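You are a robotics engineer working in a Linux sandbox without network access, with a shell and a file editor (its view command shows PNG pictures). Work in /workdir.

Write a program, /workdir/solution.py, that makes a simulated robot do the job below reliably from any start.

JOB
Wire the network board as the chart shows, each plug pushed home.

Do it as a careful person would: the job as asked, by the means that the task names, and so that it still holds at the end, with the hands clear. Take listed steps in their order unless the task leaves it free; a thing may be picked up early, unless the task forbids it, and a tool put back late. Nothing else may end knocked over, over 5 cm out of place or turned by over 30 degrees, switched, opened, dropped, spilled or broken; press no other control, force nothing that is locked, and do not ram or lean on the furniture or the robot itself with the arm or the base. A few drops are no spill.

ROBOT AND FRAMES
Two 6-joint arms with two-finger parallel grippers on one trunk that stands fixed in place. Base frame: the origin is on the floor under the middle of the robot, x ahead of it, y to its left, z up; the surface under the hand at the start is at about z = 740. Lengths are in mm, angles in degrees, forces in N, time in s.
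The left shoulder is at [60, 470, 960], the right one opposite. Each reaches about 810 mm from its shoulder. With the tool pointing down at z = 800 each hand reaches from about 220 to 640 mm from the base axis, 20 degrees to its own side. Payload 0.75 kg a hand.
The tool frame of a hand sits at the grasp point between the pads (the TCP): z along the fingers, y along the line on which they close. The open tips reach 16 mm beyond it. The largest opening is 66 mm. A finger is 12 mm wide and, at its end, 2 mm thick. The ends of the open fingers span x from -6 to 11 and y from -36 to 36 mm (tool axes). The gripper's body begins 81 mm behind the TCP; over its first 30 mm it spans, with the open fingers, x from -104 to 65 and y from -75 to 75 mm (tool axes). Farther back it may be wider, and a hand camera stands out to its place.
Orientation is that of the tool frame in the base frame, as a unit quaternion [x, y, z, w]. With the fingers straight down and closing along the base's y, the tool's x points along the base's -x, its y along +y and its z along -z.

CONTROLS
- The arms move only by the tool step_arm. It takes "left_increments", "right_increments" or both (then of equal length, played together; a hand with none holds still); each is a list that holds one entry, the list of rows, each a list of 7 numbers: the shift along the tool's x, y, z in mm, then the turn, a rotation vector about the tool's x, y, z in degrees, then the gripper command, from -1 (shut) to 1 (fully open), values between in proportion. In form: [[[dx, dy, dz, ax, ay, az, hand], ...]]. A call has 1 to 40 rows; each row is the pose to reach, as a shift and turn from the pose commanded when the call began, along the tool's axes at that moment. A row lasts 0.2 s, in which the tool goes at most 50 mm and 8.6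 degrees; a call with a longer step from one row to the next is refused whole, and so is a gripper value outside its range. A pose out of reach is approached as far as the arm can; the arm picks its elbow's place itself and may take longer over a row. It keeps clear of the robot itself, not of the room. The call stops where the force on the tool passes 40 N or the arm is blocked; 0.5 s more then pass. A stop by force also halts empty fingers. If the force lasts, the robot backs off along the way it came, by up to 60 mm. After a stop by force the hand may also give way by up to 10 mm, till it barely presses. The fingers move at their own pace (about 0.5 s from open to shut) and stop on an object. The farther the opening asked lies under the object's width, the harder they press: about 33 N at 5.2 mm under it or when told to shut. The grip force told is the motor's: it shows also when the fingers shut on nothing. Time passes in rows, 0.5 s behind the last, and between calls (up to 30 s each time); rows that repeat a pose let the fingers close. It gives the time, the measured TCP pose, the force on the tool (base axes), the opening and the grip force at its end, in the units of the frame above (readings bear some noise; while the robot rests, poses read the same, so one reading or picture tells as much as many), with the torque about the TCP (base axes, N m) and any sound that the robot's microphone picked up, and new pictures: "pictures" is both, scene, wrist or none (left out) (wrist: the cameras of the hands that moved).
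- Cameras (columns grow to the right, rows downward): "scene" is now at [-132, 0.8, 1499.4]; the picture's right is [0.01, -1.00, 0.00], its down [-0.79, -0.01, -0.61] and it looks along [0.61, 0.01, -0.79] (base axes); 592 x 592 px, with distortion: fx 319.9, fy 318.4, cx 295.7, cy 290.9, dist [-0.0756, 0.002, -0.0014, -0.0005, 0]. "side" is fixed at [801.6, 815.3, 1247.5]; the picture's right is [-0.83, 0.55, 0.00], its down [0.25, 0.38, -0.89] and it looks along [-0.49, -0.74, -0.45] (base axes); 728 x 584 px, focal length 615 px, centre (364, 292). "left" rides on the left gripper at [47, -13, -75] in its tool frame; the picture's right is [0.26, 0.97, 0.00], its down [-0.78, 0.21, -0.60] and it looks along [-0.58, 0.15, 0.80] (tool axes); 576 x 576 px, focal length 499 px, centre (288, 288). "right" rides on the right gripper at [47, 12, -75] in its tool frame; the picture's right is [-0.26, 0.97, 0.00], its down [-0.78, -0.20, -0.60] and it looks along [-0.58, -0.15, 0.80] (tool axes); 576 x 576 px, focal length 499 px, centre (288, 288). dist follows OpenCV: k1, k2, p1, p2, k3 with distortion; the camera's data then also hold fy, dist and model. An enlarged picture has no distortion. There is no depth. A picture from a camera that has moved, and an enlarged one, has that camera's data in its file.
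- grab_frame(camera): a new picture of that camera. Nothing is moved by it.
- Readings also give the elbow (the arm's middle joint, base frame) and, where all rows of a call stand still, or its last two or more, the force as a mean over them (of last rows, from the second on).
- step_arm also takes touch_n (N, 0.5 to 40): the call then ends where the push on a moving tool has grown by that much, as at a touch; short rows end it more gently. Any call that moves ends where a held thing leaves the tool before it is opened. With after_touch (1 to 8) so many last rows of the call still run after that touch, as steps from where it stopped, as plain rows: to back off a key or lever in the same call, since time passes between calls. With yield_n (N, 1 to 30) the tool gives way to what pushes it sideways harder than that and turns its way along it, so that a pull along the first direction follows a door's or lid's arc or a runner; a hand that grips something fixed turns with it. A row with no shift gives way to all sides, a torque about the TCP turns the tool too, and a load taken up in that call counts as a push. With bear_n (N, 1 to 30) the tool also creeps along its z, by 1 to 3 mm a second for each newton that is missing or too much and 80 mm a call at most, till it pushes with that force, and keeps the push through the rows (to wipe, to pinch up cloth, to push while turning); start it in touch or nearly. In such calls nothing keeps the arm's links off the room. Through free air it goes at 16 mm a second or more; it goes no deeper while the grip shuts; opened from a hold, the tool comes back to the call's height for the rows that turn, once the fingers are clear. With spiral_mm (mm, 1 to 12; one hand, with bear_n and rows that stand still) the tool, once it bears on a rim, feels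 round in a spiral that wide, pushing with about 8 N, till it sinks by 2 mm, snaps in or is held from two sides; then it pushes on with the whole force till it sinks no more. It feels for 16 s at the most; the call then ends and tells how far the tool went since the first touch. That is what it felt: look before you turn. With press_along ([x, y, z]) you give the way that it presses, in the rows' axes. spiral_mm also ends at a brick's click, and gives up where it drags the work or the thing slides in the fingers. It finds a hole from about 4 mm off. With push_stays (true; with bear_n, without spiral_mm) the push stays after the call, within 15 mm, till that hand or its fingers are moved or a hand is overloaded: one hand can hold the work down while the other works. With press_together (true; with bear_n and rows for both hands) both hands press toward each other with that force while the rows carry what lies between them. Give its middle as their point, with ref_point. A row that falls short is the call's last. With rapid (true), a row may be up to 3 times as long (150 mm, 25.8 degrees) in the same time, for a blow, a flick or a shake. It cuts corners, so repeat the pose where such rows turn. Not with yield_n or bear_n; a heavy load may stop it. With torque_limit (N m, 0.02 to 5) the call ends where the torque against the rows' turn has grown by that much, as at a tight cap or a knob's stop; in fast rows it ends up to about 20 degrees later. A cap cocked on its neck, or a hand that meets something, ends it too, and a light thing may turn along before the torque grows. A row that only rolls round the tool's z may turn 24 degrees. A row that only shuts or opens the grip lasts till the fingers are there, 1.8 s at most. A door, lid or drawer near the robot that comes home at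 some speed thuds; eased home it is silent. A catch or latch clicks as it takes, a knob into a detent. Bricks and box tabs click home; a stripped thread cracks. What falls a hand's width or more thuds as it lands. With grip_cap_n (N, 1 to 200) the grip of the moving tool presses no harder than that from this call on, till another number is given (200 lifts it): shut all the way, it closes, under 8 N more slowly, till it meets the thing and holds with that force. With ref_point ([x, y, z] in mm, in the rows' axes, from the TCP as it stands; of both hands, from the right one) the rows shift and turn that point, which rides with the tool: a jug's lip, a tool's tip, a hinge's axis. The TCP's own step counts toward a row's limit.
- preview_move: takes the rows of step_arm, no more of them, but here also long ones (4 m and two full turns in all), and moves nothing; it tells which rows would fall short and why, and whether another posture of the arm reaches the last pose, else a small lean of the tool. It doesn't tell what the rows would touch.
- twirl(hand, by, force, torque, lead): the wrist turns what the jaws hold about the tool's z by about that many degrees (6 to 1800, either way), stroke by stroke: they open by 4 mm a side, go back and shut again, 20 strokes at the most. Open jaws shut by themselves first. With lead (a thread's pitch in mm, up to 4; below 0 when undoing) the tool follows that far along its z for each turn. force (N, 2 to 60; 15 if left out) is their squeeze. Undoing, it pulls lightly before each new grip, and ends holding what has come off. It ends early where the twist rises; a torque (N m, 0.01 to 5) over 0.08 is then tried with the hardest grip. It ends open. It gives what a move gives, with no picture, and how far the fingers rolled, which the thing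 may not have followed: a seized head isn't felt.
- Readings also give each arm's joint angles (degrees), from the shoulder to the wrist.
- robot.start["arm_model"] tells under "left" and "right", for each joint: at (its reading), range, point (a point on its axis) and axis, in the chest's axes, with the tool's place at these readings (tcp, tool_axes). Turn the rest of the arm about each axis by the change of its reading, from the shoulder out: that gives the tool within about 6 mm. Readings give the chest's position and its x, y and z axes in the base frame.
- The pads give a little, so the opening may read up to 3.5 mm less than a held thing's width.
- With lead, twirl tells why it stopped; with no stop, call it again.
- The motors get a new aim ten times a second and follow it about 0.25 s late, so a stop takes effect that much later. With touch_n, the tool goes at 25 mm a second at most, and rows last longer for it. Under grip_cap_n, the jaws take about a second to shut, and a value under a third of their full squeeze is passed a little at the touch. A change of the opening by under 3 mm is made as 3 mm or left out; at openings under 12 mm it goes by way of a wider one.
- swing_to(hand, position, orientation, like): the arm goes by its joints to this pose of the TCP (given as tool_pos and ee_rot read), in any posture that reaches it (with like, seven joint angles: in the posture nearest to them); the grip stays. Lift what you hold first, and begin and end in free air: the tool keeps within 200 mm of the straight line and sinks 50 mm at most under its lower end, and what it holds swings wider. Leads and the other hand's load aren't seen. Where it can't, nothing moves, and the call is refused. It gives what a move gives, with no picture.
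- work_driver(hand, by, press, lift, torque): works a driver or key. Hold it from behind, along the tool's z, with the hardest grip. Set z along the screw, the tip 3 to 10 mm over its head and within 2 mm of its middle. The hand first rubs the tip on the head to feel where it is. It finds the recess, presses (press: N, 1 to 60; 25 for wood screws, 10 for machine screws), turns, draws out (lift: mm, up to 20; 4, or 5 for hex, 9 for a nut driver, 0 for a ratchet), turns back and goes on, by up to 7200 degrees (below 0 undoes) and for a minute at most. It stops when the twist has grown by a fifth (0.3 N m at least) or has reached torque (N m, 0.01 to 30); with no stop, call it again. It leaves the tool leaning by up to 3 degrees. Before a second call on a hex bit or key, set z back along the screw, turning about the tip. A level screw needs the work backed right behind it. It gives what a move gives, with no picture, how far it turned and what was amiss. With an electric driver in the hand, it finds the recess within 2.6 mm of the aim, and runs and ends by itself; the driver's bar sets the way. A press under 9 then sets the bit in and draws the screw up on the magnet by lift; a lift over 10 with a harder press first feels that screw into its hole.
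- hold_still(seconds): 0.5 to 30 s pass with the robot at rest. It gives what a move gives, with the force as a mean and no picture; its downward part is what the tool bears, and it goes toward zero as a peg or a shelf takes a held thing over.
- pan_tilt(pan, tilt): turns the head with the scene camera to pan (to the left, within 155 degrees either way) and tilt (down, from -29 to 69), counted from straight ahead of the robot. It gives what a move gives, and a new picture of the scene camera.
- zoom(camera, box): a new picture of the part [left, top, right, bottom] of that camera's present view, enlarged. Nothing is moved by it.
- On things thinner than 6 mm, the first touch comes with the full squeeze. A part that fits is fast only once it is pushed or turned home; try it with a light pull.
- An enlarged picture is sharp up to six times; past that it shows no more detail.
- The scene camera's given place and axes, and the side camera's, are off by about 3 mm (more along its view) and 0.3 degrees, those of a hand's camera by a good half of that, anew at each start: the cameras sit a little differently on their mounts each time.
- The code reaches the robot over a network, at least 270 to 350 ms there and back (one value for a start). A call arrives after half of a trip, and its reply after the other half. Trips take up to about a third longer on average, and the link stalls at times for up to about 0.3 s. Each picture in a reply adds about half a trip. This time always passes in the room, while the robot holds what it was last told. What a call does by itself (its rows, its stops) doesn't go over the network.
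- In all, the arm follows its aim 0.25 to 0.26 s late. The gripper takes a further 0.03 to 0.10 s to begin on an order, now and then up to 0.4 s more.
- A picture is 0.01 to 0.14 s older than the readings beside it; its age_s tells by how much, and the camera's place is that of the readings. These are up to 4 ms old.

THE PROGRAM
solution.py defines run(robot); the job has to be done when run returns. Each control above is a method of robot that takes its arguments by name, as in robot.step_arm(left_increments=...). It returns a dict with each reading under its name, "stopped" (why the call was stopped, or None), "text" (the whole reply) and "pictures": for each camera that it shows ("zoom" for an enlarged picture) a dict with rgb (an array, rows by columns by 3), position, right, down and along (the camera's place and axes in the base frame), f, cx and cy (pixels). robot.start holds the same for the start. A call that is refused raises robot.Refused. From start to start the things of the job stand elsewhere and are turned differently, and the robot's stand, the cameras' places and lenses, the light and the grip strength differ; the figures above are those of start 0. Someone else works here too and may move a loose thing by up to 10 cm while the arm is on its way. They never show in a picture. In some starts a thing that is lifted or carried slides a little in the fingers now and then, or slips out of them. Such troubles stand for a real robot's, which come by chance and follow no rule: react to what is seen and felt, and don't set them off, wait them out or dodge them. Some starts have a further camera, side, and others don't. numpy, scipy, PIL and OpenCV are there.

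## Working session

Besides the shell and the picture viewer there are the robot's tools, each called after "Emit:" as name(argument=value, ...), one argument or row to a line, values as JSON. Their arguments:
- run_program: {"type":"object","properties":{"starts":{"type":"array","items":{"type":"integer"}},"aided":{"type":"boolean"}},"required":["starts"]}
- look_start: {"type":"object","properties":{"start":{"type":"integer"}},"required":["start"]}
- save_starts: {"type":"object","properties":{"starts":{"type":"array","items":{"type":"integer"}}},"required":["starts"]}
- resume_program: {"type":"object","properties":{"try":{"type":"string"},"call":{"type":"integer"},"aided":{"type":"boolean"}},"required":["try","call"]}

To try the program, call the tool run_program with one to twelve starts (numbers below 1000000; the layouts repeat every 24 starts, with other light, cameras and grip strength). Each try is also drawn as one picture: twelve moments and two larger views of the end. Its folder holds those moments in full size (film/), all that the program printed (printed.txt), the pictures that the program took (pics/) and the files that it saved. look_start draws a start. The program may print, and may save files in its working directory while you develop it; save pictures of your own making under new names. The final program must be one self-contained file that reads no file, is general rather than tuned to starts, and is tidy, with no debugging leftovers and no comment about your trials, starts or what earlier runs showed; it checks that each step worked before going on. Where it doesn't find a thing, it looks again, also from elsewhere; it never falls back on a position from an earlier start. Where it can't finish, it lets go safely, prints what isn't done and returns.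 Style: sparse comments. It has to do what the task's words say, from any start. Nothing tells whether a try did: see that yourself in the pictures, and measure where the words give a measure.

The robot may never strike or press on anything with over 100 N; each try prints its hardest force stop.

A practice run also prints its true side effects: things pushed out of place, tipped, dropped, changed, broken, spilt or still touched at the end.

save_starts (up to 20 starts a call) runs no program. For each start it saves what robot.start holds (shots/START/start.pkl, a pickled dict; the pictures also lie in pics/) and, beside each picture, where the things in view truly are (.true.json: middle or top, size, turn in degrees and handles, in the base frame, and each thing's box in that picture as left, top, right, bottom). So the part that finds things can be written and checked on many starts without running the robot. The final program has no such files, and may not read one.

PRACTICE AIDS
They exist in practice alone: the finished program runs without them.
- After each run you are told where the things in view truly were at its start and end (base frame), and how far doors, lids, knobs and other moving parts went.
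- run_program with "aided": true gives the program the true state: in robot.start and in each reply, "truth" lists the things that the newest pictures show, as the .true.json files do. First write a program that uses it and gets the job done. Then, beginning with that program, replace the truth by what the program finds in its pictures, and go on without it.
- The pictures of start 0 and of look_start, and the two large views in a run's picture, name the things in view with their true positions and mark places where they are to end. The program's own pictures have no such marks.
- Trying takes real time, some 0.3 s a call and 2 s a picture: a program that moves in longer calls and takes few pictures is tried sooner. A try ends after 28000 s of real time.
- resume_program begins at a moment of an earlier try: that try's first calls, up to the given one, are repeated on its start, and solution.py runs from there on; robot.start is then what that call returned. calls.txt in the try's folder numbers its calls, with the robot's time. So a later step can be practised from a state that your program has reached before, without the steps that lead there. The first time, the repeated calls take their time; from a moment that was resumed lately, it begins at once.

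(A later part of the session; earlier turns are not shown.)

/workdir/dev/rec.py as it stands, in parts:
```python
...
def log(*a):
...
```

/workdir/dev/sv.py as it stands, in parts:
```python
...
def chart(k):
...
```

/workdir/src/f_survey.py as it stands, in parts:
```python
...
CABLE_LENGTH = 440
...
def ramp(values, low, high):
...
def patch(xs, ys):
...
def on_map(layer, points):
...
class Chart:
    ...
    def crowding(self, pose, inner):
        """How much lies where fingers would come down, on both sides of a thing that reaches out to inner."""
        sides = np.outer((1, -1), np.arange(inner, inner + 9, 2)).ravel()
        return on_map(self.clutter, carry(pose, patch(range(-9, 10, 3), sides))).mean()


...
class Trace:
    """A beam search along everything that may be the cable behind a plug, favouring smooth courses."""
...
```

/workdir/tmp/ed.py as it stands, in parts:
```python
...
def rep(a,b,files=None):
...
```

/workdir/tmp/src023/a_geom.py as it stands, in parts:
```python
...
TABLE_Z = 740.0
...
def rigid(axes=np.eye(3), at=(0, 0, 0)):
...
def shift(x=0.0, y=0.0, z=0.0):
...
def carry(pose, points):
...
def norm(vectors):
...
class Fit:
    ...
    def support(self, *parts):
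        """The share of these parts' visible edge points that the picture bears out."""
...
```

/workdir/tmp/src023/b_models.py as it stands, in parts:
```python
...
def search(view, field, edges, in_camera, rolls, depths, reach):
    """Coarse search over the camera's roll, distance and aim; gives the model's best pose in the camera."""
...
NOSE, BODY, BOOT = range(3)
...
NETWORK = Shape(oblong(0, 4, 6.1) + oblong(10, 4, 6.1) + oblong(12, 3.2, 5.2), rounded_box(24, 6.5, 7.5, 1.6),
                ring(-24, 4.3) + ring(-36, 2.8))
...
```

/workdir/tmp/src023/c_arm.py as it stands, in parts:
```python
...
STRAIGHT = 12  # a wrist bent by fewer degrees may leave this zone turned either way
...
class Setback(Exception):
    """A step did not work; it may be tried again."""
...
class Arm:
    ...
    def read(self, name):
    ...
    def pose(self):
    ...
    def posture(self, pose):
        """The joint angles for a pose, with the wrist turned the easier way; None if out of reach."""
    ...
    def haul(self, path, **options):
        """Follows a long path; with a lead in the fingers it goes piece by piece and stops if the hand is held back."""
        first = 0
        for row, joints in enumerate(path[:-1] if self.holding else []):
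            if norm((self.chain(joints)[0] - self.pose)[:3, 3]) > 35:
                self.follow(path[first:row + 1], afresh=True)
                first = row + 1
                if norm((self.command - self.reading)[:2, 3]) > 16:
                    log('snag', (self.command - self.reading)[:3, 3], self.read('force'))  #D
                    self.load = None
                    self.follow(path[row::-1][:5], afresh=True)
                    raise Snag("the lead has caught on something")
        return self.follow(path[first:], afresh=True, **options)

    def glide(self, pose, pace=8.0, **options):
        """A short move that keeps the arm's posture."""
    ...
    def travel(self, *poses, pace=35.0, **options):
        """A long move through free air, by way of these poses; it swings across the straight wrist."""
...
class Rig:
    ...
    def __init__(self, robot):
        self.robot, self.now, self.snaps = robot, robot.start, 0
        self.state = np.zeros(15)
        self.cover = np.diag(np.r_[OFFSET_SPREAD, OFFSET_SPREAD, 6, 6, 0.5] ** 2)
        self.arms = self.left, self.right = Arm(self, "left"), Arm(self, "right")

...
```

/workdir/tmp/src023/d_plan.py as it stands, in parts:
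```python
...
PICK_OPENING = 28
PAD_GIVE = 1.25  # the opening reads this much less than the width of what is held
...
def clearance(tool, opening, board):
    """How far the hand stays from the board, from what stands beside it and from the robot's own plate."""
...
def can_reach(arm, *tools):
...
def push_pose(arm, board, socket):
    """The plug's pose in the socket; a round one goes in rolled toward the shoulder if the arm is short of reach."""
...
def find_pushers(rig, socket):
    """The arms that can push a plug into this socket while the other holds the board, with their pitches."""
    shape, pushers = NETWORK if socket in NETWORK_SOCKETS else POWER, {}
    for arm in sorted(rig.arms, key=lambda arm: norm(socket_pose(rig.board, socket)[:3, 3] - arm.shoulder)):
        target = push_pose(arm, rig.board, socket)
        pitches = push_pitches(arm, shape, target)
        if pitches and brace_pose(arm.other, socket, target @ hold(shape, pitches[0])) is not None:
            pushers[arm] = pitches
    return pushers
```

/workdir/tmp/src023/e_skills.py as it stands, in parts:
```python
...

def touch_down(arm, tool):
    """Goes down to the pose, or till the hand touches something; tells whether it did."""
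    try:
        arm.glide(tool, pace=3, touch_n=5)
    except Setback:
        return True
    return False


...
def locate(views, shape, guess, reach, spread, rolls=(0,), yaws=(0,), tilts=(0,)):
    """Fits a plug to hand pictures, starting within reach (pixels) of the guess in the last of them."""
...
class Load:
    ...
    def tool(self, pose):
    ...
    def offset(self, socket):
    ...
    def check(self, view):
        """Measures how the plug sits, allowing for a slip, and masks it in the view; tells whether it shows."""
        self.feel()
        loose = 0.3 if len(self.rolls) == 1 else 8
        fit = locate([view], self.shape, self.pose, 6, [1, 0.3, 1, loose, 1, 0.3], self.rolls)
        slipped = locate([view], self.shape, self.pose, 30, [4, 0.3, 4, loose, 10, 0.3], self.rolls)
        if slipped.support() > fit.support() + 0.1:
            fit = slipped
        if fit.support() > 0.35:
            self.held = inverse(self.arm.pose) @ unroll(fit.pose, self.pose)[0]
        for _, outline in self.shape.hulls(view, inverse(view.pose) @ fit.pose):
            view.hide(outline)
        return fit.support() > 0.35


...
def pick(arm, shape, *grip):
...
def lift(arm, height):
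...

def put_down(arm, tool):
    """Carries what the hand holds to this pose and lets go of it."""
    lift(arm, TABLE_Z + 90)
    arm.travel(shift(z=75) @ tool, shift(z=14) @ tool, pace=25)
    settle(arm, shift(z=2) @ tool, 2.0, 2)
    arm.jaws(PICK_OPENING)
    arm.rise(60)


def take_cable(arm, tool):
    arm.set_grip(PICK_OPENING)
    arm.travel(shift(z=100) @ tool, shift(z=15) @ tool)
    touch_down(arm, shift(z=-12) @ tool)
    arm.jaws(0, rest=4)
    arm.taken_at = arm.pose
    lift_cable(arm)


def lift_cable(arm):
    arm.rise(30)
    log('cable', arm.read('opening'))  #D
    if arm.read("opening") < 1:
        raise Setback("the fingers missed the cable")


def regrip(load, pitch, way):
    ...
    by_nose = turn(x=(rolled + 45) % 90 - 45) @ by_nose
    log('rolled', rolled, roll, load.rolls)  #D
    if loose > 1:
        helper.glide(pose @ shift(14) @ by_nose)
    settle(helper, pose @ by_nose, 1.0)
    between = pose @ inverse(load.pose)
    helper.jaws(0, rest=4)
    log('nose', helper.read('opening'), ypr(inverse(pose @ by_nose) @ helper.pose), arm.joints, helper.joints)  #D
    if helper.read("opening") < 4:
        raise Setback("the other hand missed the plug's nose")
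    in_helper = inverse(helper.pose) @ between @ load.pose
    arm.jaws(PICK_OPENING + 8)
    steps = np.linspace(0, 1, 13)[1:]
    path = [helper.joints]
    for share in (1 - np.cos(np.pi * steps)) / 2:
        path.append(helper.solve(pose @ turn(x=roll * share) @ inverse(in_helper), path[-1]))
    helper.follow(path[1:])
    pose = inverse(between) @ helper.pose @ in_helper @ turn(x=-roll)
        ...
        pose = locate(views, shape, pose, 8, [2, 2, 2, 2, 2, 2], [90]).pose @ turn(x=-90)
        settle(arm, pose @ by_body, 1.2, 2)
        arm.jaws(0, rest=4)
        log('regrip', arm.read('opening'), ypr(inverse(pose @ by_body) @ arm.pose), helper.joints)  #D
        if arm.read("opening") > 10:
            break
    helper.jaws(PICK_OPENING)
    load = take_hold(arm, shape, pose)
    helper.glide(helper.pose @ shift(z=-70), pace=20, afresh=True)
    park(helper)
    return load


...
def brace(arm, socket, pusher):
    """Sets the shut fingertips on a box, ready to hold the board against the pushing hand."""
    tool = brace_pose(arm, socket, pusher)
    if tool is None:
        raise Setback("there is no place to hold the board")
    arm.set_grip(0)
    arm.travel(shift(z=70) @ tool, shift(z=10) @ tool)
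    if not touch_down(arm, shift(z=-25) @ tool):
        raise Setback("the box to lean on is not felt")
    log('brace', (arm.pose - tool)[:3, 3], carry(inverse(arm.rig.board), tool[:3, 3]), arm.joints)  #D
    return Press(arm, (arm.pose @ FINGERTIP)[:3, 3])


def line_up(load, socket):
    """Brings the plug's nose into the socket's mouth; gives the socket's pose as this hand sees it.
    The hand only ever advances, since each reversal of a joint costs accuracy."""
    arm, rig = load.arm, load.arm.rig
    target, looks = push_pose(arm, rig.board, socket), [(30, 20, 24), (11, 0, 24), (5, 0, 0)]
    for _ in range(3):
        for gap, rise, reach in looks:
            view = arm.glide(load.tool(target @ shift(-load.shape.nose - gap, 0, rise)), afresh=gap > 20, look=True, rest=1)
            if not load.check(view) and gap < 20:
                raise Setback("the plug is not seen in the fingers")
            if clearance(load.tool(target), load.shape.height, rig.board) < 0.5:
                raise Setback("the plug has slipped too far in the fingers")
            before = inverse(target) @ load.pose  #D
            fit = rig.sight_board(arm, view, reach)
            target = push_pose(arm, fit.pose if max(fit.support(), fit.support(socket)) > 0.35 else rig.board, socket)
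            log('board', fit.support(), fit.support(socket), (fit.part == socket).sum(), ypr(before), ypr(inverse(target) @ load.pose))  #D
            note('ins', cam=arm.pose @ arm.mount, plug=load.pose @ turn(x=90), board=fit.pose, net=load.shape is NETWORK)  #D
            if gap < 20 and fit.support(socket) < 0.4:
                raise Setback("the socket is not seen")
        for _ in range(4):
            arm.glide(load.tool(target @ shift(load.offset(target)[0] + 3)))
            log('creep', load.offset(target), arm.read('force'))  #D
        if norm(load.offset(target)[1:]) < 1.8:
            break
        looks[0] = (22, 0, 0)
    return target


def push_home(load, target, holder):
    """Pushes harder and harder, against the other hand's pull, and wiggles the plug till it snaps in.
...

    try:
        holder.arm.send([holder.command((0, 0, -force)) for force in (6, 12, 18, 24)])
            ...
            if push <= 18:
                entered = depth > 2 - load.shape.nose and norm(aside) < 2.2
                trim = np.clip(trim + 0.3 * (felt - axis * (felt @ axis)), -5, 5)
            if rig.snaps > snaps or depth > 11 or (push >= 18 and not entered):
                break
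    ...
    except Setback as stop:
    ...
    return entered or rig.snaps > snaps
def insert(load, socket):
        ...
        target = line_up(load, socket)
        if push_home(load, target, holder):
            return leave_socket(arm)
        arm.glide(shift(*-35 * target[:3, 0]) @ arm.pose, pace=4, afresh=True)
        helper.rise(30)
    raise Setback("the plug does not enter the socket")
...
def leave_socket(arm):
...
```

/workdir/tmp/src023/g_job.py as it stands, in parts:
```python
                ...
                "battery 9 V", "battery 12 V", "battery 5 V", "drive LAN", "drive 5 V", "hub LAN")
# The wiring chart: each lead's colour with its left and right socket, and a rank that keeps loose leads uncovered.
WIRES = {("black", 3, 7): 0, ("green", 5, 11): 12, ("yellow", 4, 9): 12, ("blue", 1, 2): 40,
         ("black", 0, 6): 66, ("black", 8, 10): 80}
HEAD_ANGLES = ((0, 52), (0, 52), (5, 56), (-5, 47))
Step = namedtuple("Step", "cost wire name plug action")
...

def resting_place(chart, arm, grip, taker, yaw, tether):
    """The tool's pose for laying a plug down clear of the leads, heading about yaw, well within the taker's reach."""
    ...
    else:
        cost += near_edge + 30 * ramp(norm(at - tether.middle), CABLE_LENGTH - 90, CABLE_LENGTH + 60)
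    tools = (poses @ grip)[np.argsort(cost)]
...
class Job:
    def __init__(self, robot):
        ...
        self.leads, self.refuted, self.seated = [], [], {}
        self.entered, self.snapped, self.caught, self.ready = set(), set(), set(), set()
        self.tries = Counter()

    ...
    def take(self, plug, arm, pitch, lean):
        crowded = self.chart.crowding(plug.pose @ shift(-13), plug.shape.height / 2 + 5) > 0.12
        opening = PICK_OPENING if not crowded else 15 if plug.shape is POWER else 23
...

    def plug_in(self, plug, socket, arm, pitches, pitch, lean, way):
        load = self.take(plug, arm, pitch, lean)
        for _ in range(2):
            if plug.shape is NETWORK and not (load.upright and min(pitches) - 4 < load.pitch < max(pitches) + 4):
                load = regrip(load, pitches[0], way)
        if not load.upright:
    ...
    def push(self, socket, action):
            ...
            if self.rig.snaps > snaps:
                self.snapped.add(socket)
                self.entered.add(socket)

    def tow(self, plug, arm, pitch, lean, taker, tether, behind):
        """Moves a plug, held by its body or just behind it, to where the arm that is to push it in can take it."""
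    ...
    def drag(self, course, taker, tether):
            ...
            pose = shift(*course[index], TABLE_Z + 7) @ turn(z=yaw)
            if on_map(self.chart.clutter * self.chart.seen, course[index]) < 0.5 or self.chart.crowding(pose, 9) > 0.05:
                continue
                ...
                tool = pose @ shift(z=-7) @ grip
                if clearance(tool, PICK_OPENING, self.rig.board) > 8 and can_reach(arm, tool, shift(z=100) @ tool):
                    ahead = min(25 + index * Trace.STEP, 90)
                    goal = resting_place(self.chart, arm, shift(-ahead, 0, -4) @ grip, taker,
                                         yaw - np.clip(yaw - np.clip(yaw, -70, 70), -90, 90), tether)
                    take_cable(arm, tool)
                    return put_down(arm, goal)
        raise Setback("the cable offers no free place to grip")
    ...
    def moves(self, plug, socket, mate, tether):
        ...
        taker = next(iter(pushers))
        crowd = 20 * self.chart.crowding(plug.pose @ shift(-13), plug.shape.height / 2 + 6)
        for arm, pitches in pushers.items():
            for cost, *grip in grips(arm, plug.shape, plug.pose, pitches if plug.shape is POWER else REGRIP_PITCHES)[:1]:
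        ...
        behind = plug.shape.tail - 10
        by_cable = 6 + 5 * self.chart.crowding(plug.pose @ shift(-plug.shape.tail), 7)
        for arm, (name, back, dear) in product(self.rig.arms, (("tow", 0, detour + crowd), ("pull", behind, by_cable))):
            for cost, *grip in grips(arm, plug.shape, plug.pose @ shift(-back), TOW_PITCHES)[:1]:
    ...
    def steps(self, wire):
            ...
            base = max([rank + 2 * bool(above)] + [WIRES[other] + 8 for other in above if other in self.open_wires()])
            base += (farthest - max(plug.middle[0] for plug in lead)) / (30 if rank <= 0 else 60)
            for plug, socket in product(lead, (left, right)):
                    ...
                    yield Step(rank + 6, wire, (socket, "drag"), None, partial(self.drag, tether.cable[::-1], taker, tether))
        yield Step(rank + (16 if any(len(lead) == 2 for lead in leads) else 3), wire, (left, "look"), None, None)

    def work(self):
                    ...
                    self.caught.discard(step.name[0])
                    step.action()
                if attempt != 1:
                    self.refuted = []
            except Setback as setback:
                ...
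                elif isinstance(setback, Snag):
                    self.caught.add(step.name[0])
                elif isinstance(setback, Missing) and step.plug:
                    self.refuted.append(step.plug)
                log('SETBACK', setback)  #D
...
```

View /workdir/tmp/m.png

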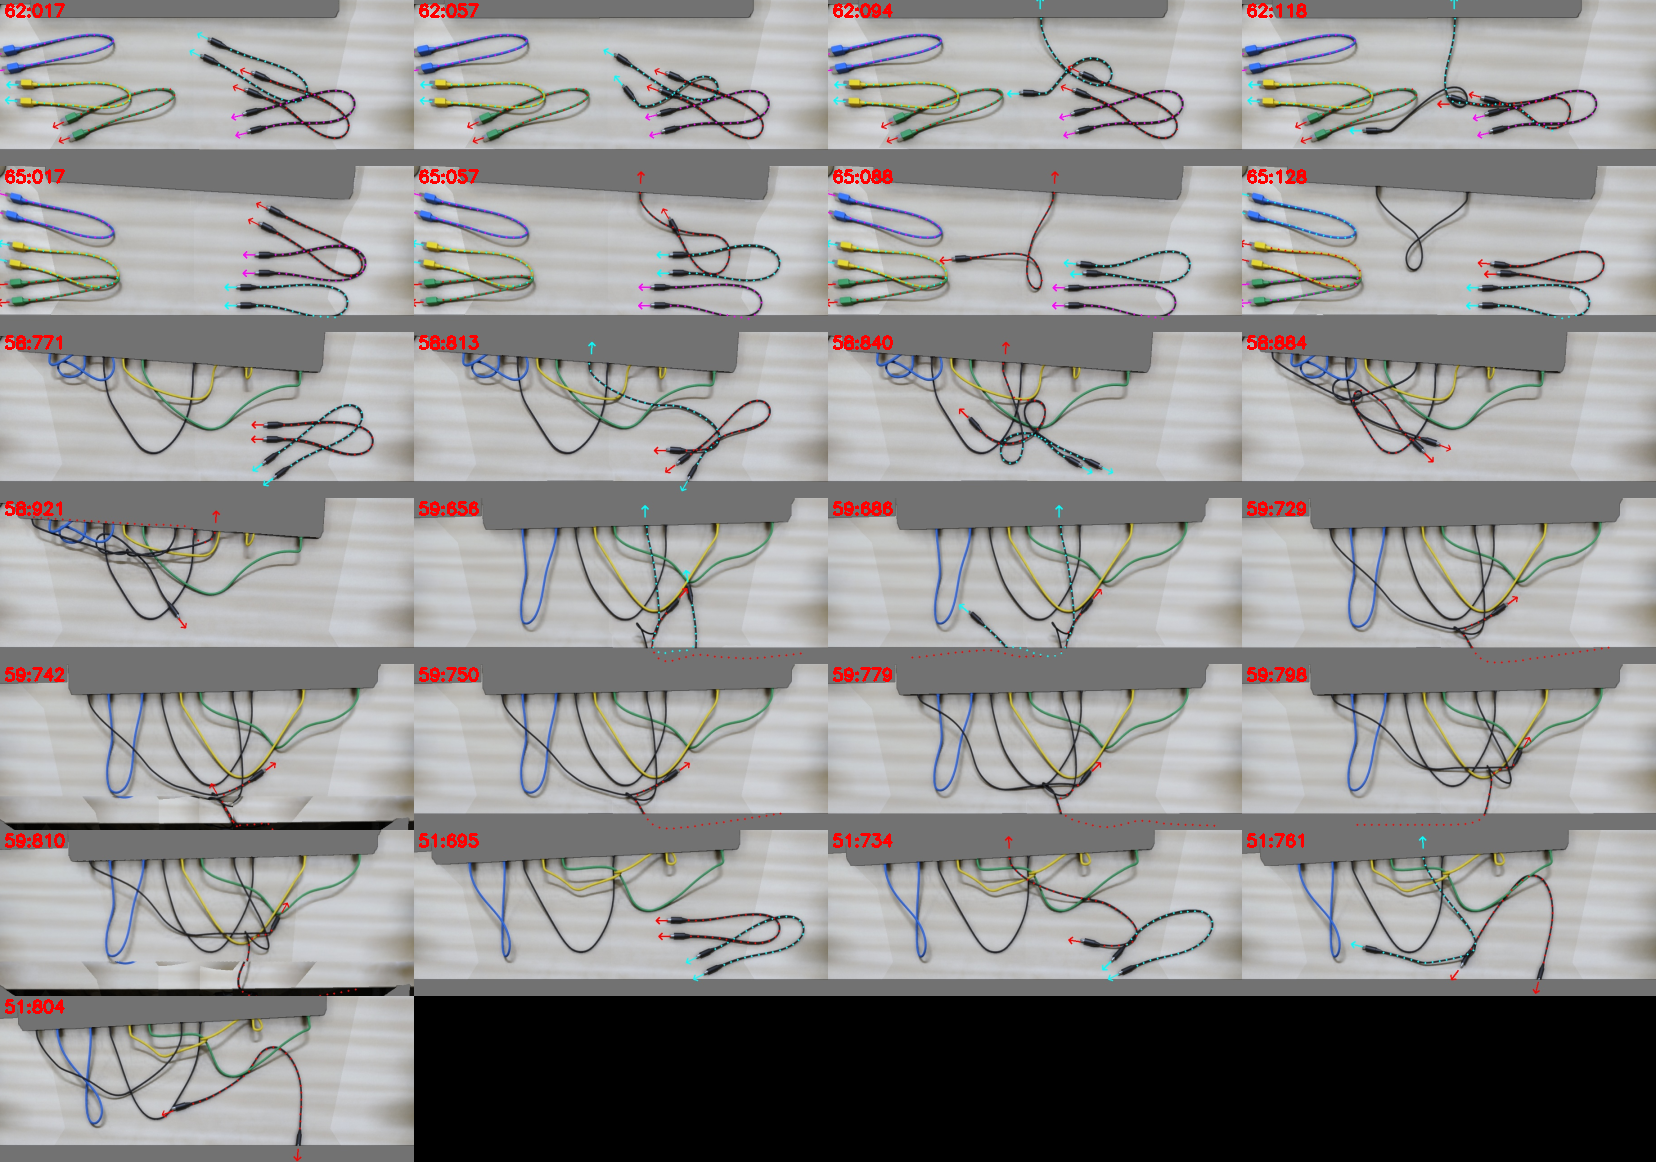

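```bash
cd /workdir
tmp/rg 023_start56 644 680 . 170 | grep -v locate | tail -12; echo; tmp/rg 023_start69 399 450 . 170 | grep -v locate | tail -8; echo; tmp/rg 023_start62 17 45 . 170 | grep -E "board|sight|SETB"; tmp/rg 023_start51 448 510 . 170 | grep -E "board|sight|SETB";  tmp/lg 023_start54 "board|sight|SETB" | grep -B5 SETB; echo;  tmp/rg 023_start57 340 365 . 200 | grep -v locate
```

```text
[644] board seen [503.45 43.06 -4.35] 0.72 [507.06 45.91 -3.84]
[644] survey [3, 4, 5, 7, 11] [] blu c-6 412,378,105 448,391,110 | yel c18 #4 317,-77,100 | bla c2 241,-129,85 280,-133,85 | bla c10 444,-191,115 414,-212,110
[644] ===== 9 plug in right -7.83 4 [315 -65 100.] [9, 'right', 30, 0, 1]
[648] shut 18.4 [-1 -1.9 -0.4 0.1 -0.1 0.3] [315.8 -62.7 749.2 93.9 -1.6 120.8]
[657] rolled -44.25 -45.75 [0, 90, 57.21442063356709, 40.95681292638312, -57.21442063356709, -40.95681292638312]
[662] nose 6.8 [0.9 -0.2 0.4 -0.1 0.3 -0.2] [46.61 28.11 88.05 27.32 56.25 -77.01] [56.57 42.37 112.52 -13.69 -66.36 -37.24]
[668] regrip 14 [1.2 0.6 0 -0.3 0 -0.1] [56.77 42.82 112.36 -13.3 -67.2 -83.08]
[670] >> left hand out of reach, approached as far as the arm can: row 4 (row 4: the arm would meet the robot's body; short by 18 mm and 0 degrees)
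[670] SETBACK a pose was out of reach
[675] rest at [356 -165 747 0 0 0.]

[443] brace [-1.06 0.68 1.32] [42.85 49.56 75.4 ] [53.08 58.9 48.76 0.09 32.91 -0.18]
[444] board 0.43 0.75 4 [-43.2 -0.4 18.2 0 0.5 -1 ] [-44.3 -0.4 17.8 -0.3 0.6 -0.9]
[445] board 0.64 0.81 21 [-24.6 3.2 -1.2 0.4 0.3 1.3] [-25.2 1.2 -1.4 0.1 0.4 1.2]
[446] board 0.64 0.81 16 [-16.8 -0.8 -1.4 -0.2 0 0.5] [-16.9 -0.5 -1.4 -0.1 -0.1 0.4]
[447] creep [-15.33 -0.21 -1.05] [-3 0.2 0.1]
[448] creep [-11.54 0.32 1.05] [-2.4 -1.4 0.9]
[449] creep [-10.36 0.02 0.75] [-7.4 -0.6 4 ]
[450] creep [-7 0.23 1.03] [-9.6 -0.4 7 ]

[26] first sight 0.97
[29] board 0.94 0.67 3 [-38.9 -1.3 18.6 -0.3 0.2 0 ] [-38.8 -1.4 18.6 -0.4 0.2 0.1]
[30] board 1 1 21 [-20.9 2.6 1.4 0.2 -0.2 0.5] [-20.9 2.5 1.3 0.3 -0.2 0.5]
[31] board 0.87 0.6 15 [-15.6 -1.2 -1.2 -0.2 0.4 -0.2] [-15.6 -1.4 -1.3 -0.2 0.4 -0.1]
[36] board 1 1 18 [-32.6 -2.1 -7.2 0 0.5 -0.6] [-32.4 -2.1 -7.1 0 0.5 -0.6]
[37] board 0.98 1 18 [-22 -0.5 1 -0.3 0 0.3] [-22 -0.5 1 -0.3 0 0.3]
[38] board 0.87 0.33 6 [-13.7 2.1 4.9 -0.2 -0.4 0.6] [-13.8 2 4.8 -0.2 -0.4 0.5]
[38] SETBACK the socket is not seen
[448] board seen [508.16 57.96 2.64] 0.78 [506 55.97 2.53]
[483] first sight 0.65
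[486] board 0.5 0.25 4 [-44.4 1.7 19.1 0.2 0.8 0.3] [-44.3 1.4 19.4 0.2 0.7 0.2]
[487] board 0.34 0.9 21 [-23.6 1.7 0.7 0.6 0.1 -0.2] [-23.5 3.2 0.5 0.5 0.1 -0.2]
[488] board 0.18 0.56 16 [-18.4 3.6 -0.6 0 -0.1 0.2] [-18.6 2.2 -0.6 0.1 -0.1 0.2]
[493] board 0.57 1 30 [-35.1 -1.1 -4.6 0.3 0.5 -0.4] [-34.9 0.4 -4.8 0.2 0.5 -0.6]
[494] board 0.27 1 13 [-23.9 1.2 3.3 -0.2 -0.1 0.2] [-23.9 1.5 3.6 -0.1 -0.1 0.2]
[495] board 0.31 0.94 16 [-18.1 2.7 0 0 -0.2 0.3] [-18 2.6 0.1 0 -0.2 0.3]
[500] board 0.6 1 30 [-36.4 0.9 -5 0.2 0.3 -0.1] [-36.4 0.5 -5.5 0.2 0.4 -0.2]
[501] board 0.51 0.86 14 [-21 3.7 3.9 0.2 -0.3 0.1] [-21.3 3.1 3.4 0.1 -0.2 0.1]
[502] board 0.27 0.36 11 [-19.2 0.8 2 0 -0.1 0.4] [-18.5 0.9 2.9 0.1 -0.3 0.3]
[502] SETBACK the socket is not seen
[460 1240s] first sight 0.66
[463 1252s] board 0.9 0.0 0 [-42.9 -0.2 19.3 -0.6 0.2 -0.2] [-42.9 0.2 19.2 -0.6 0.2 -0.1]
[464 1254s] board 0.94 1.0 13 [-22.2 -0.2 -0.2 0.5 0.1 -0.1] [-22.3 0.0 -0.1 0.5 0.1 -0.1]
[465 1256s] board 0.83 1.0 13 [-16.8 -1.2 -0.5 0.4 0 -0.1] [-17.0 -1.1 -0.6 0.3 0.0 0 ]
[490 1308s] board seen [481.29 -27.54 1.3 ] 0.64 [495.65 -21.62 1.82]
[492 1339s] SETBACK the plug does not lie as it was seen
--
[582 1576s] board 0.81 0.53 19 [-19.8 -0.2 0.8 0.1 0.1 0.2] [-20.0 0.1 0.7 0.1 0.2 0.1]
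[583 1578s] board 0.85 0.61 18 [-14.6 0.4 -0.1 0.1 0.2 0.2] [-14.6 0.5 -0.4 0.2 0.2 0.2]
[588 1584s] board 0.83 0.81 27 [-31.9 -0.3 -5.5 0.1 0.3 -0.7] [-31.7 -0.4 -5.3 0.1 0.3 -0.7]
[589 1586s] board 0.8 0.56 16 [-21.7 -0.2 1.3 -0.4 0.2 0.3] [-21.6 -0.5 1.3 -0.5 0.1 0.3]
[590 1588s] board 0.82 0.17 6 [-13.8 -0.5 3.5 -0.2 0.1 0.3] [-13.8 -0.2 3.4 -0.1 0.1 0.3]
[590 1588s] SETBACK the socket is not seen

[342] first sight 0.72
[344] >> stopped in row 5 (right hand): the force on the tool changed by as much as was asked
[344] brace [-1.79 -1.58 0.49] [44.15 -68.65 73.86] [41.89 57.86 47.36 0.01 45.29 0.19]
[345] board 0.68 0 0 [-42.4 -0.5 19.1 0 0.1 0 ] [-42.3 -0.5 19.1 0 0.1 0 ]
[346] board 0.83 0.88 17 [-22 -0.1 0.4 0.1 -1.5 0 ] [-22.1 0.2 0.4 0 -1.5 0 ]
[347] board 0.76 0.87 15 [-17.9 0.1 -0.2 -0.1 0 -0.1] [-17.8 0.2 -0.1 -0.1 0 -0.2]
[348] creep [-14.88 -0.32 -0.22] [-4.7 4.5 1.4]
[349] creep [-11.67 0.27 -0.11] [-4.3 4.5 2.4]
[350] creep [-8.75 0.04 -1.19] [-4.8 3.9 1.1]
[351] creep [-8.27 0.08 -0.82] [-8.9 6.5 3.7]
[353] push 4 [-6.4 0.2 -1.2 0.1 0 -0.1] [-4 1 -0.] [0 0 0.] [-0.4 -0.5 -0.2] [4 1 29.]
[354] push 8 [-4 0.6 -1.1 -0.4 -0.1 -0.1] [-4 -2 -3.] [0 0 -0.] [-0.4 -0.5 -0.2] [6 2 28.]
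[355] push 12 [-0.7 0.6 -1.4 -0.5 -0.1 -0.3] [-8 -1 -6.] [0 0 -1.] [-0.6 -0.5 -0.1] [3 -2 28.]
[356] push 14 [1.1 0.3 -2.6 -0.4 0 -0.4] [-9 -4 -3.] [0 0 -3.] [-0.8 -0.6 -0.1] [2 -5 24.]
[357] push 16 [3.3 0.2 -3.3 -0.4 0.1 -0.2] [-13 0 -3.] [0 -1 -3.] [-0.8 -0.5 -0.2] [6 -2 28.]
[358] push 18 [4.9 0.3 -3.6 -0.5 0.1 -0.5] [-13 -3 -4.] [0 -1 -4.] [-0.7 -0.5 -0.2] [6 -4 30.]
[365] >> stopped in row 2 (left hand): the force on the tool passed its limit at 40 N 
[365] SETBACK stopped in row 2 (left hand): the force on the tool passed its limit at 40 N 
```

```bash
cd /workdir && cat > tmp/r5.py <<'E'
import sys,re,glob,numpy as np
n=0
for d in sorted(glob.glob('runs/%s_*'%sys.argv[1])):
    L=[l for l in open(d+'/log.txt') if re.search(r'\] (creep|push|=====)',l)]; k=0
    for i,l in enumerate(L):
        if '=====' in l: s=l.split()[3]; k=0
        if 'creep' in l:
            k+=1
            if k%4==0:
                n+=1; v=[np.array(re.findall(r'-?\d+\.?\d*',x.split('creep')[1]),float) for x in L[i-3:i+1]]
                if np.linalg.norm(v[-1][1:3])>1.8: print(d[-2:],l.split()[0],s,' '.join('(%.0f %.1f %.1f|%.0f)'%tuple(x[:4]) for x in v))
print(n)
E
python tmp/r5.py 023; tmp/rg 023_start69 450 467 . 190 | grep -v locate; tmp/rg 023_start54 480 500 . 190
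```

```text
51 [106 3 (-12 0.9 -0.3|-4) (-8 -1.1 0.3|-3) (-8 -1.7 -0.8|-7) (-7 -1.7 -1.0|-7)
51 [492 9 (-16 -0.6 -0.8|-6) (-13 -0.4 1.7|-5) (-13 0.9 -1.9|-9) (-13 0.8 -2.1|-6)
51 [499 9 (-16 0.9 0.6|-5) (-13 1.6 0.6|-6) (-12 1.5 -0.8|-9) (-12 1.8 -1.2|-11)
51 [828 10 (-12 -0.1 -0.5|-4) (-11 0.5 -0.2|-6) (-10 0.6 -0.7|-10) (-10 0.8 -2.3|-14)
54 [39 7 (-11 -0.7 0.5|-5) (-9 1.9 0.3|-4) (-8 1.6 -0.7|-8) (-8 1.7 -0.8|-8)
54 [587 6 (-12 -0.2 -0.4|-4) (-9 0.2 0.2|-6) (-8 1.6 -0.2|-6) (-8 2.0 -0.4|-9)
57 [35 7 (-12 -1.7 0.3|-5) (-10 0.4 -0.1|-7) (-10 1.4 -1.2|-6) (-9 1.5 -1.9|-8)
57 [42 7 (-10 0.6 1.1|-5) (-9 1.9 -0.2|-6) (-9 2.1 -0.5|-7) (-8 1.8 -1.6|-10)
57 [49 7 (-12 0.6 -0.1|-6) (-10 0.4 -0.3|-6) (-8 1.1 -0.3|-8) (-8 1.7 -1.3|-11)
58 [43 7 (-11 -0.2 0.8|-6) (-9 -0.3 -0.6|-8) (-9 0.7 -0.6|-9) (-9 1.1 -1.6|-8)
62 [35 7 (-12 0.1 -0.3|-7) (-10 1.1 0.5|-6) (-9 1.9 -0.5|-7) (-9 1.9 -0.6|-8)
62 [75 7 (-12 -0.7 -0.5|-6) (-9 0.9 0.6|-6) (-8 1.9 -0.0|-5) (-8 1.6 -0.7|-9)
63 [611 6 (-11 -0.5 -0.3|-5) (-9 -0.1 0.2|-6) (-8 1.8 -0.6|-8) (-7 1.7 -0.8|-8)
132
[450] creep [-7 0.23 1.03] [-9.6 -0.4 7 ]
[452] push 4 [-6.5 0.4 0.5 0 -0.1 0 ] [-3 0 2.] [0 0 0.] [0.7 1 -0.6] [0 4 29.]
[453] push 8 [-6.3 0.3 0.6 0.1 0 -0.2] [-8 0 1.] [0 0 0.] [0.7 1 -0.5] [-4 11 26.]
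[454] >> right hand out of reach, approached as far as the arm can: row 1 (row 1: the arm can't take that pose from this posture; short by 7 mm and 3 degrees)
[456] >> right hand out of reach, approached as far as the arm can: row 5 (row 5: the arm can't take that pose from this posture; short by 4 mm and 0 degrees)
[456] SETBACK a pose was out of reach
[467] board seen [449.97 -149.24 6.02] 0.45 [444.24 -142.62 6.23]
[467] survey [3, 4, 5, 7, 9] [] blu c12 401,333,70 | gre c17 #5 465,-450,0 | bla c3 308,-193,90 257,-195,100 | bla c30 304,-177,95
[467] ===== 11 pull -1.66 0 [477 -450 0.] ['right', 40, 0, 'right']
[467] rest at [320 15 747 0 0 0.]
[490] board seen [481.29 -27.54 1.3 ] 0.64 [495.65 -21.62 1.82]
[490] survey [2, 3, 4, 5, 7, 9, 11] [] blu c19 #2 363,82,-170 | bla c6 253,-151,80 335,-184,59 | bla c2 374,-150,85 360,-149,50
[490] ===== 1 plug in left -7.12 0 [351 80 -170.] [1, 'left', 30, 0, -1]
[491] locate [0.58, 0.38, 0.43, 0.44, 0.42, 0.27] [0.2, 0.67, 0.61] 96 [2.7 1.7 0.5 1.5 -0.7 3.6]
[491] locate [0.44, 0.38, 0.42, 0.5, 0.42, 0.36, 0.4, 0.4, 0.29, 0.38, 0.29, 0.2, 0.37, 0.37, 0.44, 0.68, 0.27, 0.3, 0.33, 0.4, 0.36, 0.38, 0.33, 0.35] [0.7, 0.72, 0.44] 76 [-8.7 -1.8 
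[491] locate [0.47, 0.5, 0.68, 0.5, 0.44, 0.4, 0.59, 0.35, 0.35, 0.41, 0.54, 0.52, 0.56, 0.53, 0.57, 0.7, 0.39, 0.45, 0.52, 0.4, 0.53, 0.32, 0.4, 0.59] [0.75, 0.59, 0.29] 116 [-0.8 1.0
[491] locate [0.37, 0.32, 0.45, 0.54, 0.4, 0.37, 0.42, 0.55, 0.39, 0.4, 0.36, 0.37, 0.34, 0.39, 0.4, 0.53, 0.42, 0.36, 0.52, 0.31, 0.38, 0.45, 0.44, 0.48] [0.45, 0.59, 0.31] 99 [-8.3 6
[491] wide 0.58 0.56 [344.6 77.1 748 -168.5 -0.7 3.6] [348 78.4 748.3 -177.8 -9.5 87 ]
[492] locate [0.31, 0.34, 0.32, 0.29, 0.33, 0.29, 0.28, 0.33, 0.31, 0.37, 0.35, 0.39, 0.27, 0.29, 0.37, 0.32, 0.36, 0.27] [0.33, 0.4, 0.37] 212 [-0.1 -1.3 -4.3 -0.5 6.7 88.6]
[492] locate [0.23] [0.15, 0.36, 0.11] 249 [-1 1.6 -0.3 2.1 0.3 -0.4]
[492] SETBACK the plug does not lie as it was seen
[499] board seen [481.27 -27.52 1.29] 0.63 [495.65 -21.62 1.82]
[499] survey [2, 3, 4, 5, 7, 9, 11] [] blu c16 #2 354,77,-145 | bla c6 253,-151,80 335,-184,59 | bla c2 374,-150,85 359,-150,50
[499] ===== 1 plug in left -8 1 [344 70 -145.] [1, 'left', 30, 0, -1]
[500] locate [0.43, 0.67, 0.62, 0.46, 0.92, 0.43] [1.0, 0.98, 0.63] 104 [2.7 -0.1 3.4 -3.4 -1.7 125.7]
```

```bash
cd /workdir && cat tmp/ed.py; cat > tmp/p12.py <<'E'
from ed import *
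# snag guard
rep('''                if norm((self.command - self.reading)[:2, 3]) > 16:
                    log('snag', (self.command - self.reading)[:3, 3], self.read('force'))  #D
                    self.load = None
''','''                if norm(self.read("force")) + 1.2 * norm((self.command - self.reading)[:2, 3]) > 24 + 2 * self.rig.snags:
                    log('snag', (self.command - self.reading)[:3, 3], self.read('force'), self.pose[:3, 3])  #D
                    self.rig.snags = min(self.rig.snags + 1, 3)
''')
rep("self.robot, self.now, self.snaps = robot, robot.start, 0","self.robot, self.now, self.snaps, self.snags = robot, robot.start, 0, 0")
rep('''                self.snapped.add(socket)
                self.entered.add(socket)
''','''                self.snapped.add(socket)
                self.entered.add(socket)
                self.rig.snags = 0
''')
rep('''                    self.caught.add(step.name[0])
''','''                    self.caught.add(step.name[0])
                    self.rig.left.load = self.rig.right.load = None
''')
# hoist
rep('''def put_down(arm, tool):
    """Carries what the hand holds to this pose and lets go of it."""
    lift(arm, TABLE_Z + 90)
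    arm.travel(shift(z=75) @ tool, shift(z=14) @ tool, pace=25)
''','''def hoist(arm):
    """Draws the held lead up and outward, from under the leads that lie on it, as far as it comes freely."""
    lift(arm, TABLE_Z + 90)
    x, y, _ = arm.pose[:3, 3]
    tops = [rigid(arm.pose[:3, :3], (ahead, np.clip(y + 140 * arm.outward, -500, 500), TABLE_Z + height))
            for height in (300, 250, 200) for ahead in (np.clip(x, 340, 420), 420, 470)]
    with suppress(Snag):
        arm.travel(*[top for top in tops if can_reach(arm, top)][:1], pace=25)


def put_down(arm, tool):
    """Carries what the hand holds to this pose and lets go of it."""
    lift(arm, TABLE_Z + 90)
    above = [shift(z=up) @ tool for up in (220, 170, 120) if tool[2, 3] + up < arm.pose[2, 3]]
    arm.travel(next((pose for pose in above if can_reach(arm, pose)), shift(z=75) @ tool), shift(z=14) @ tool, pace=25)
''')
rep('''    arm.rise(30)
    log('cable',''','''    arm.glide(arm.pose @ shift(z=-45), pace=12, afresh=True)
    log('cable',''')
rep('''        self.entered, self.snapped, self.caught, self.ready = set(), set(), set(), set()
''','''        self.entered, self.snapped, self.caught, self.freed, self.ready = set(), set(), set(), set(), set()
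''')
rep('''    def plug_in(self, plug, socket, arm, pitches, pitch, lean, way):
        load = self.take(plug, arm, pitch, lean)
''','''    def free(self, plug, arm):
        """A network lead begins under the finished ones and would wrap round them if carried straight across."""
        if plug.shape is NETWORK and plug.colour not in self.freed:
            hoist(arm)
            self.freed.add(plug.colour)

    def plug_in(self, plug, socket, arm, pitches, pitch, lean, way):
        load = self.take(plug, arm, pitch, lean)
        self.free(plug, arm)
''')
rep('''            self.take(plug, arm, pitch, lean)
        put_down(arm, tool)
''','''            self.take(plug, arm, pitch, lean)
        self.free(plug, arm)
        put_down(arm, tool)
''')
# order
rep('''# The wiring chart: each lead's colour with its left and right socket, and a rank that keeps loose leads uncovered.
WIRES = {("black", 3, 7): 0, ("green", 5, 11): 12, ("yellow", 4, 9): 12, ("blue", 1, 2): 40,
         ("black", 0, 6): 66, ("black", 8, 10): 80}
''','''# The wiring chart: each lead's colour with its left and right socket, and a rank that keeps loose plugs uncovered.
WIRES = {("black", 0, 6): 0, ("black", 3, 7): 16, ("black", 8, 10): 32,
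         ("green", 5, 11): 52, ("yellow", 4, 9): 52, ("blue", 1, 2): 80}
''')
rep("/ (30 if rank <= 0 else 60)","/ 8")
# regrip
rep('''    if helper.read("opening") < 4:
''','''    if np.abs(helper.read("opening") + PAD_GIVE - 2 * shape.solids[NOSE][:, 1:].max(0)).min() > 0.9:
''')
rep("    helper.glide(helper.pose @ shift(z=-70), pace=20, afresh=True)\n","    helper.glide(shift(y=70 * helper.outward) @ helper.pose, pace=20, afresh=True)\n")
rep('''        slipped = locate([view], self.shape, self.pose, 30, [4, 0.3, 4, loose, 10, 0.3], self.rolls)
''','''        slipped = locate([view], self.shape, self.pose, 30, [4, 0.3, 4, loose, 10, 0.3], self.rolls,
                         tilts=[0] if fit.support() > 0.5 else (-20, 0, 20))
''')
# line up, push
rep('''    target, looks = push_pose(arm, rig.board, socket), [(30, 20, 24), (11, 0, 24), (5, 0, 0)]
    for _ in range(3):
        for gap, rise, reach in looks:
''','''    target = push_pose(arm, rig.board, socket)
    for again in (False, True, True):
        if again:
            arm.glide(load.tool(load.pose @ shift(-14)), pace=4)
        shown = 0
        for gap, rise, reach in ((30, 20, 24), (11, 0, 24), (5, 0, 0)):
''')
rep('''            if gap < 20 and fit.support(socket) < 0.4:
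                raise Setback("the socket is not seen")
''','''            shown += gap < 20 and fit.support(socket) > 0.4
        if not shown:
            raise Setback("the socket is not seen")
''')
rep('''        if norm(load.offset(target)[1:]) < 1.8:
            break
        looks[0] = (22, 0, 0)
''','''        if norm(load.offset(target)[1:]) < 2.3:
            break
''')
rep('''                entered = depth > 2 - load.shape.nose and norm(aside) < 2.2
                trim = np.clip(trim + 0.3 * (felt - axis * (felt @ axis)), -5, 5)
''','''                sunk = depth + load.shape.nose
                entered = sunk > 2 and norm(aside) < max(2.4, sunk / 2)
                trim = np.clip(trim + 0.3 * (felt - axis * (felt @ axis)), -3, 3)
''')
rep('''        if push_home(load, target, holder):
            return leave_socket(arm)
        arm.glide(shift(*-35 * target[:3, 0]) @ arm.pose, pace=4, afresh=True)
''','''        if push_home(load, target, holder) or feel_way(arm, shift(*-35 * target[:3, 0]) @ arm.pose, 9):
            return leave_socket(arm)
''')
rep('''def touch_down(arm, tool):
    """Goes down to the pose, or till the hand touches something; tells whether it did."""
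    try:
        arm.glide(tool, pace=3, touch_n=5)
''','''def feel_way(arm, tool, force=5):
    """Goes to the pose, or till something resists the hand; tells whether it did."""
    try:
        arm.glide(tool, pace=3, touch_n=force)
''')
rep("    touch_down(arm, shift(z=-12) @ tool)","    feel_way(arm, shift(z=-12) @ tool)")
rep("    if not touch_down(arm, shift(z=-25) @ tool)","    if not feel_way(arm, shift(z=-25) @ tool)")
# pull, drag, look
rep('''        """How much lies where fingers would come down, on both sides of a thing that reaches out to inner."""
        sides = np.outer((1, -1), np.arange(inner, inner + 9, 2)).ravel()
        return on_map(self.clutter, carry(pose, patch(range(-9, 10, 3), sides))).mean()
''','''        """How much lies where fingers would come down, on each side of a thing that reaches out to inner."""
        sides = np.outer((1, -1), np.arange(inner, inner + 9, 2))
        return np.array([on_map(self.clutter, carry(pose, patch(range(-9, 10, 3), side))).mean() for side in sides])
''')
rep("plug.shape.height / 2 + 5) > 0.12","plug.shape.height / 2 + 5).mean() > 0.12")
rep("plug.shape.height / 2 + 6)\n","plug.shape.height / 2 + 6).mean()\n")
rep('''        by_cable = 6 + 5 * self.chart.crowding(plug.pose @ shift(-plug.shape.tail), 7)
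''','''        by_cable = 6 + np.sort(self.chart.crowding(plug.pose @ shift(-plug.shape.tail), 7)) @ (25, 2.5)
''')
rep("self.chart.crowding(pose, 9) > 0.05","self.chart.crowding(pose, 9).mean() > 0.05")
rep("def resting_place(chart, arm, grip, taker, yaw, tether):","def resting_place(chart, arm, grip, taker, yaw, tether, length=CABLE_LENGTH):")
rep("30 * ramp(norm(at - tether.middle), CABLE_LENGTH - 90, CABLE_LENGTH + 60)","30 * ramp(norm((poses @ grip)[:, :3, 3] - tether.middle), length - 100, length + 50)")
rep('''                if clearance(tool, PICK_OPENING, self.rig.board) > 8 and can_reach(arm, tool, shift(z=100) @ tool):
''','''                descent = [shift(z=up) @ tool for up in range(0, 101, 25)]
                if all(clearance(at, PICK_OPENING, self.rig.board) > 8 for at in descent) and can_reach(arm, *descent[::4]):
''')
rep('''                                         yaw - np.clip(yaw - np.clip(yaw, -70, 70), -90, 90), tether)
''','''                                         yaw - np.clip(yaw - np.clip(yaw, -70, 70), -90, 90),
                                         tether, (len(course) - index) * Trace.STEP)
''')
rep('''        yield Step(rank + (16 if any(len(lead) == 2 for lead in leads) else 3), wire, (left, "look"), None, None)
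''','''        if self.tries[left, "look"] < 3:
            yield Step(rank + (16 if any(len(lead) == 2 for lead in leads) else 3), wire, (left, "look"), None, None)
''')
rep('''                    step.action()
''','''                    step.action()
                    self.tries[step.wire[1], "look"] = 0
''')
E
PYTHONPATH=tmp python tmp/p12.py; head -20 src/a_geom.py; tmp/rg 023_start69 533 560 . 190
```

```text
import glob
def rep(a,b,files=None):
    hits=[p for p in (files or sorted(glob.glob('/workdir/src/*.py'))) if a in open(p).read()]
    assert len(hits)==1,(hits,a)
    s=open(hits[0]).read(); assert s.count(a)==1,(s.count(a),a); open(hits[0],'w').write(s.replace(a,b))
def between(a,z,b,files=None):
    """replace from the start of a up to the start of z"""
    hits=[p for p in (files or sorted(glob.glob('/workdir/src/*.py'))) if a in open(p).read()]
    assert len(hits)==1,(hits,a)
    s=open(hits[0]).read(); assert s.count(a)==1,a; i=s.index(a); j=s.index(z,i+1) if z else len(s); open(hits[0],'w').write(s[:i]+b+s[j:])
"""Wires the network board: finds the leads, then plugs each end in under the hand cameras' guidance."""
from collections import Counter, namedtuple
from functools import partial
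from itertools import product

import cv2
import numpy as np
from scipy import ndimage
from scipy.optimize import least_squares
from scipy.spatial import cKDTree
from scipy.spatial.transform import Rotation

TABLE_Z = 740.0


# ---------------------------------------------------------------- geometry

def rigid(axes=np.eye(3), at=(0, 0, 0)):
    pose = np.eye(4)
    pose[:3, :3], pose[:3, 3] = axes, at
[533] survey [3, 4, 5, 7, 9] [] blu c12 401,333,70 | gre c18 #5 | bla c17 308,-192,90 261,-194,100 | bla c30 207,-125,110
[533] ===== 11 drag -2 3 None ['right']
[533] rest at [332 15 747 19.5 0 0 ]
[535] >> stopped (right hand): the force on the tool passed its limit at 57 N 
[535] SETBACK stopped (right hand): the force on the tool passed its limit at 57 N 
[542] board seen [450.95 -150.14 5.83] 0.72 [444.24 -142.62 6.23]
[542] survey [3, 4, 5, 7, 9] [] blu c12 401,333,70 | gre c19 #5 | bla c2 308,-192,90 257,-194,100
[542] ===== 5 look -5 4 None None
[547] board seen [450.94 -150.15 5.83] 0.72 [444.24 -142.62 6.23]
[555] survey [3, 4, 5, 7, 9] [] blu c12 401,333,70 | gre c19 #5 | bla c19 308,-192,90 261,-194,100 | bla c30 207,-125,110
[555] ===== 11 drag -2 4 None ['right']
[555] rest at [332 15 747 25.2 0 0 ]
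[557] >> stopped (right hand): the force on the tool passed its limit at 55 N 
[557] SETBACK stopped (right hand): the force on the tool passed its limit at 55 N 
```

```bash
cd /workdir; grep -q suppress src/a_geom.py || sed -i 's/^from functools import partial/from contextlib import suppress\nfrom functools import partial/' src/a_geom.py; cat > tmp/q1.py <<'E'
import pickle,sys,numpy as np
np.set_printoptions(suppress=True,precision=0,linewidth=200)
L=pickle.load(open('runs/%s/log.pkl'%sys.argv[1],'rb')); s=sys.argv[2]
for n,name,kw,d in L[int(sys.argv[3]):int(sys.argv[4])+1]:
    if s+'_tool_pos' in d: print(n,name,np.array(d[s+'_tool_pos']),np.array(d[s+'_joint angles']),np.array(d[s+'_force']),np.array(d[s+'_elbow']),np.array(kw.get('position',0)),np.array(kw.get('like',0)))
E
python tmp/q1.py 023_start69 right 533 537; python - <<'E'
import pickle,glob,numpy as np
for r in sorted(glob.glob('/workdir/runs/023_*')):
    L=pickle.load(open(r+'/log.pkl','rb')); print(r[-2:],[n for n,name,kw,d in L if name=='swing_to'], open(r+'/log.txt').read().splitlines()[-1])
E
```

```text
533 step_arm [ 316. -437.  996.] [  8. -16.   0. 120.  -1.  78.   8.] [5. 0. 1.] [  32. -474. 1265.] 0 0
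534 step_arm [ 444. -456.  844.] [  3.   7.   0. 132.  -9.  13.  13.] [ 1. -1.  2.] [ 157. -465. 1250.] 0 0
535 swing_to [ 448. -447.  794.] [  4.  17.   0. 134.   9.  -1.  -6.] [-6. -0.  7.] [ 204. -461. 1230.] [ 448. -451.  771.] [  4.  21.   0. 134.  27.  -5. -23.]
536 step_arm [ 448. -447.  860.] [  3.   5.   0. 132.  -0.  13.   3.] [ 0. -2. -4.] [ 146. -465. 1254.] 0 0
537 step_arm [ 317. -437.  999.] [  8. -17.   0. 120.  -1.  78.   9.] [-1. -0. -3.] [  29. -474. 1264.] 0 0
50 [338, 355, 407, 423] [702 1874s] real 3516.33 cpu 258.02
51 [181, 196, 243, 257, 336, 353, 420, 440, 460, 478, 589, 601, 608, 623] [896 2391s] real 4736.98 cpu 345.03
52 [166, 183, 233, 249, 343, 360, 408, 423, 474, 490, 540, 556, 764, 772, 776, 784, 803, 859] [889 2317s] real 4499.84 cpu 308.4
54 [20, 28, 176, 190, 307, 324, 441, 455, 511, 527, 611, 619, 698, 708] [776 2045s] real 3907.99 cpu 306.09
56 [59, 173, 190, 280, 296, 417, 438, 461, 477, 507, 527, 615, 655, 673] [698 1973s] real 3788.83 cpu 387.91
57 [229, 243, 321, 337, 384, 515, 614, 628, 663, 675] [840 2503s] real 4484.59 cpu 581.93
58 [20, 186, 202, 249, 265, 383, 394, 457, 477, 577, 595, 646, 661, 716, 732, 855] [945 2531s] real 5216.96 cpu 423.43
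59 [20, 28, 61, 175, 191, 331, 347, 394, 411, 463, 478, 529, 544] [1432 4250s] real 6132.77 cpu 608.49
62 [205, 221, 267, 283, 361, 377, 425, 440, 496, 511, 589, 596] [780 2083s] real 3892.52 cpu 298.65
63 [194, 211, 259, 274, 415, 429, 478, 494, 541, 556, 708, 717] [788 2087s] real 4010.79 cpu 308.53
65 [59, 185, 201, 311, 328, 426, 442] [704 1935s] real 3725.59 cpu 280.03
69 [19, 27, 59, 67, 142, 160, 207, 222, 318, 334, 414, 430, 440, 461, 469, 474, 507, 514, 535, 557, 595] [643 1780s] real 3112.26 cpu 332.73
```

```bash
cd /workdir && cat > tmp/p13.py <<'E'
from ed import *
rep('''                if all(clearance(at, PICK_OPENING, self.rig.board) > 8 for at in descent) and can_reach(arm, *descent[::4]):
''','''                if all(clearance(at, PICK_OPENING, self.rig.board) > 8 and can_reach(arm, at)
                       and abs(arm.posture(at)[4]) > STRAIGHT for at in descent):
''')
E
PYTHONPATH=tmp python tmp/p13.py; cat tmp/c4.py
```

```text
import sys,time; sys.path.insert(0,'dev')
from sv import *
from lag import Fake
src=open('dev/rec.py').read(); exec(src[src.index('def paint'):src.index('def debug_survey')])
ims=[]
for k in (1,12,21,22):
    t=time.time(); C,b=chart(k); n,d,_=sets()[k]; J=Job(Fake(list(loadrun(d).values()))); J.rig.state[12:]=b; J.chart=C
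    J.leads=[l for c in C.layers for l in find_leads(C,c,3 if c=='black' else 1,[],[],[],[])]
    best=[min(J.steps(w),key=lambda s:s.cost) for w in WIRES]
    print(k,b.round(),''.join(l[0].colour[:3] for l in J.leads if 0),'|',' '.join('%d%s%.0f'%(s.name[0],s.name[1][0],s.cost-WIRES[s.wire]) for s in best),[len(l) for l in J.leads],round(time.time()-t,1),flush=True)
    im=paint(C,J.leads,.4)[:165].copy(); cv2.putText(im,str(k),(4,16),0,.55,(0,0,255),2); ims.append(im)
grid(ims,4)
```

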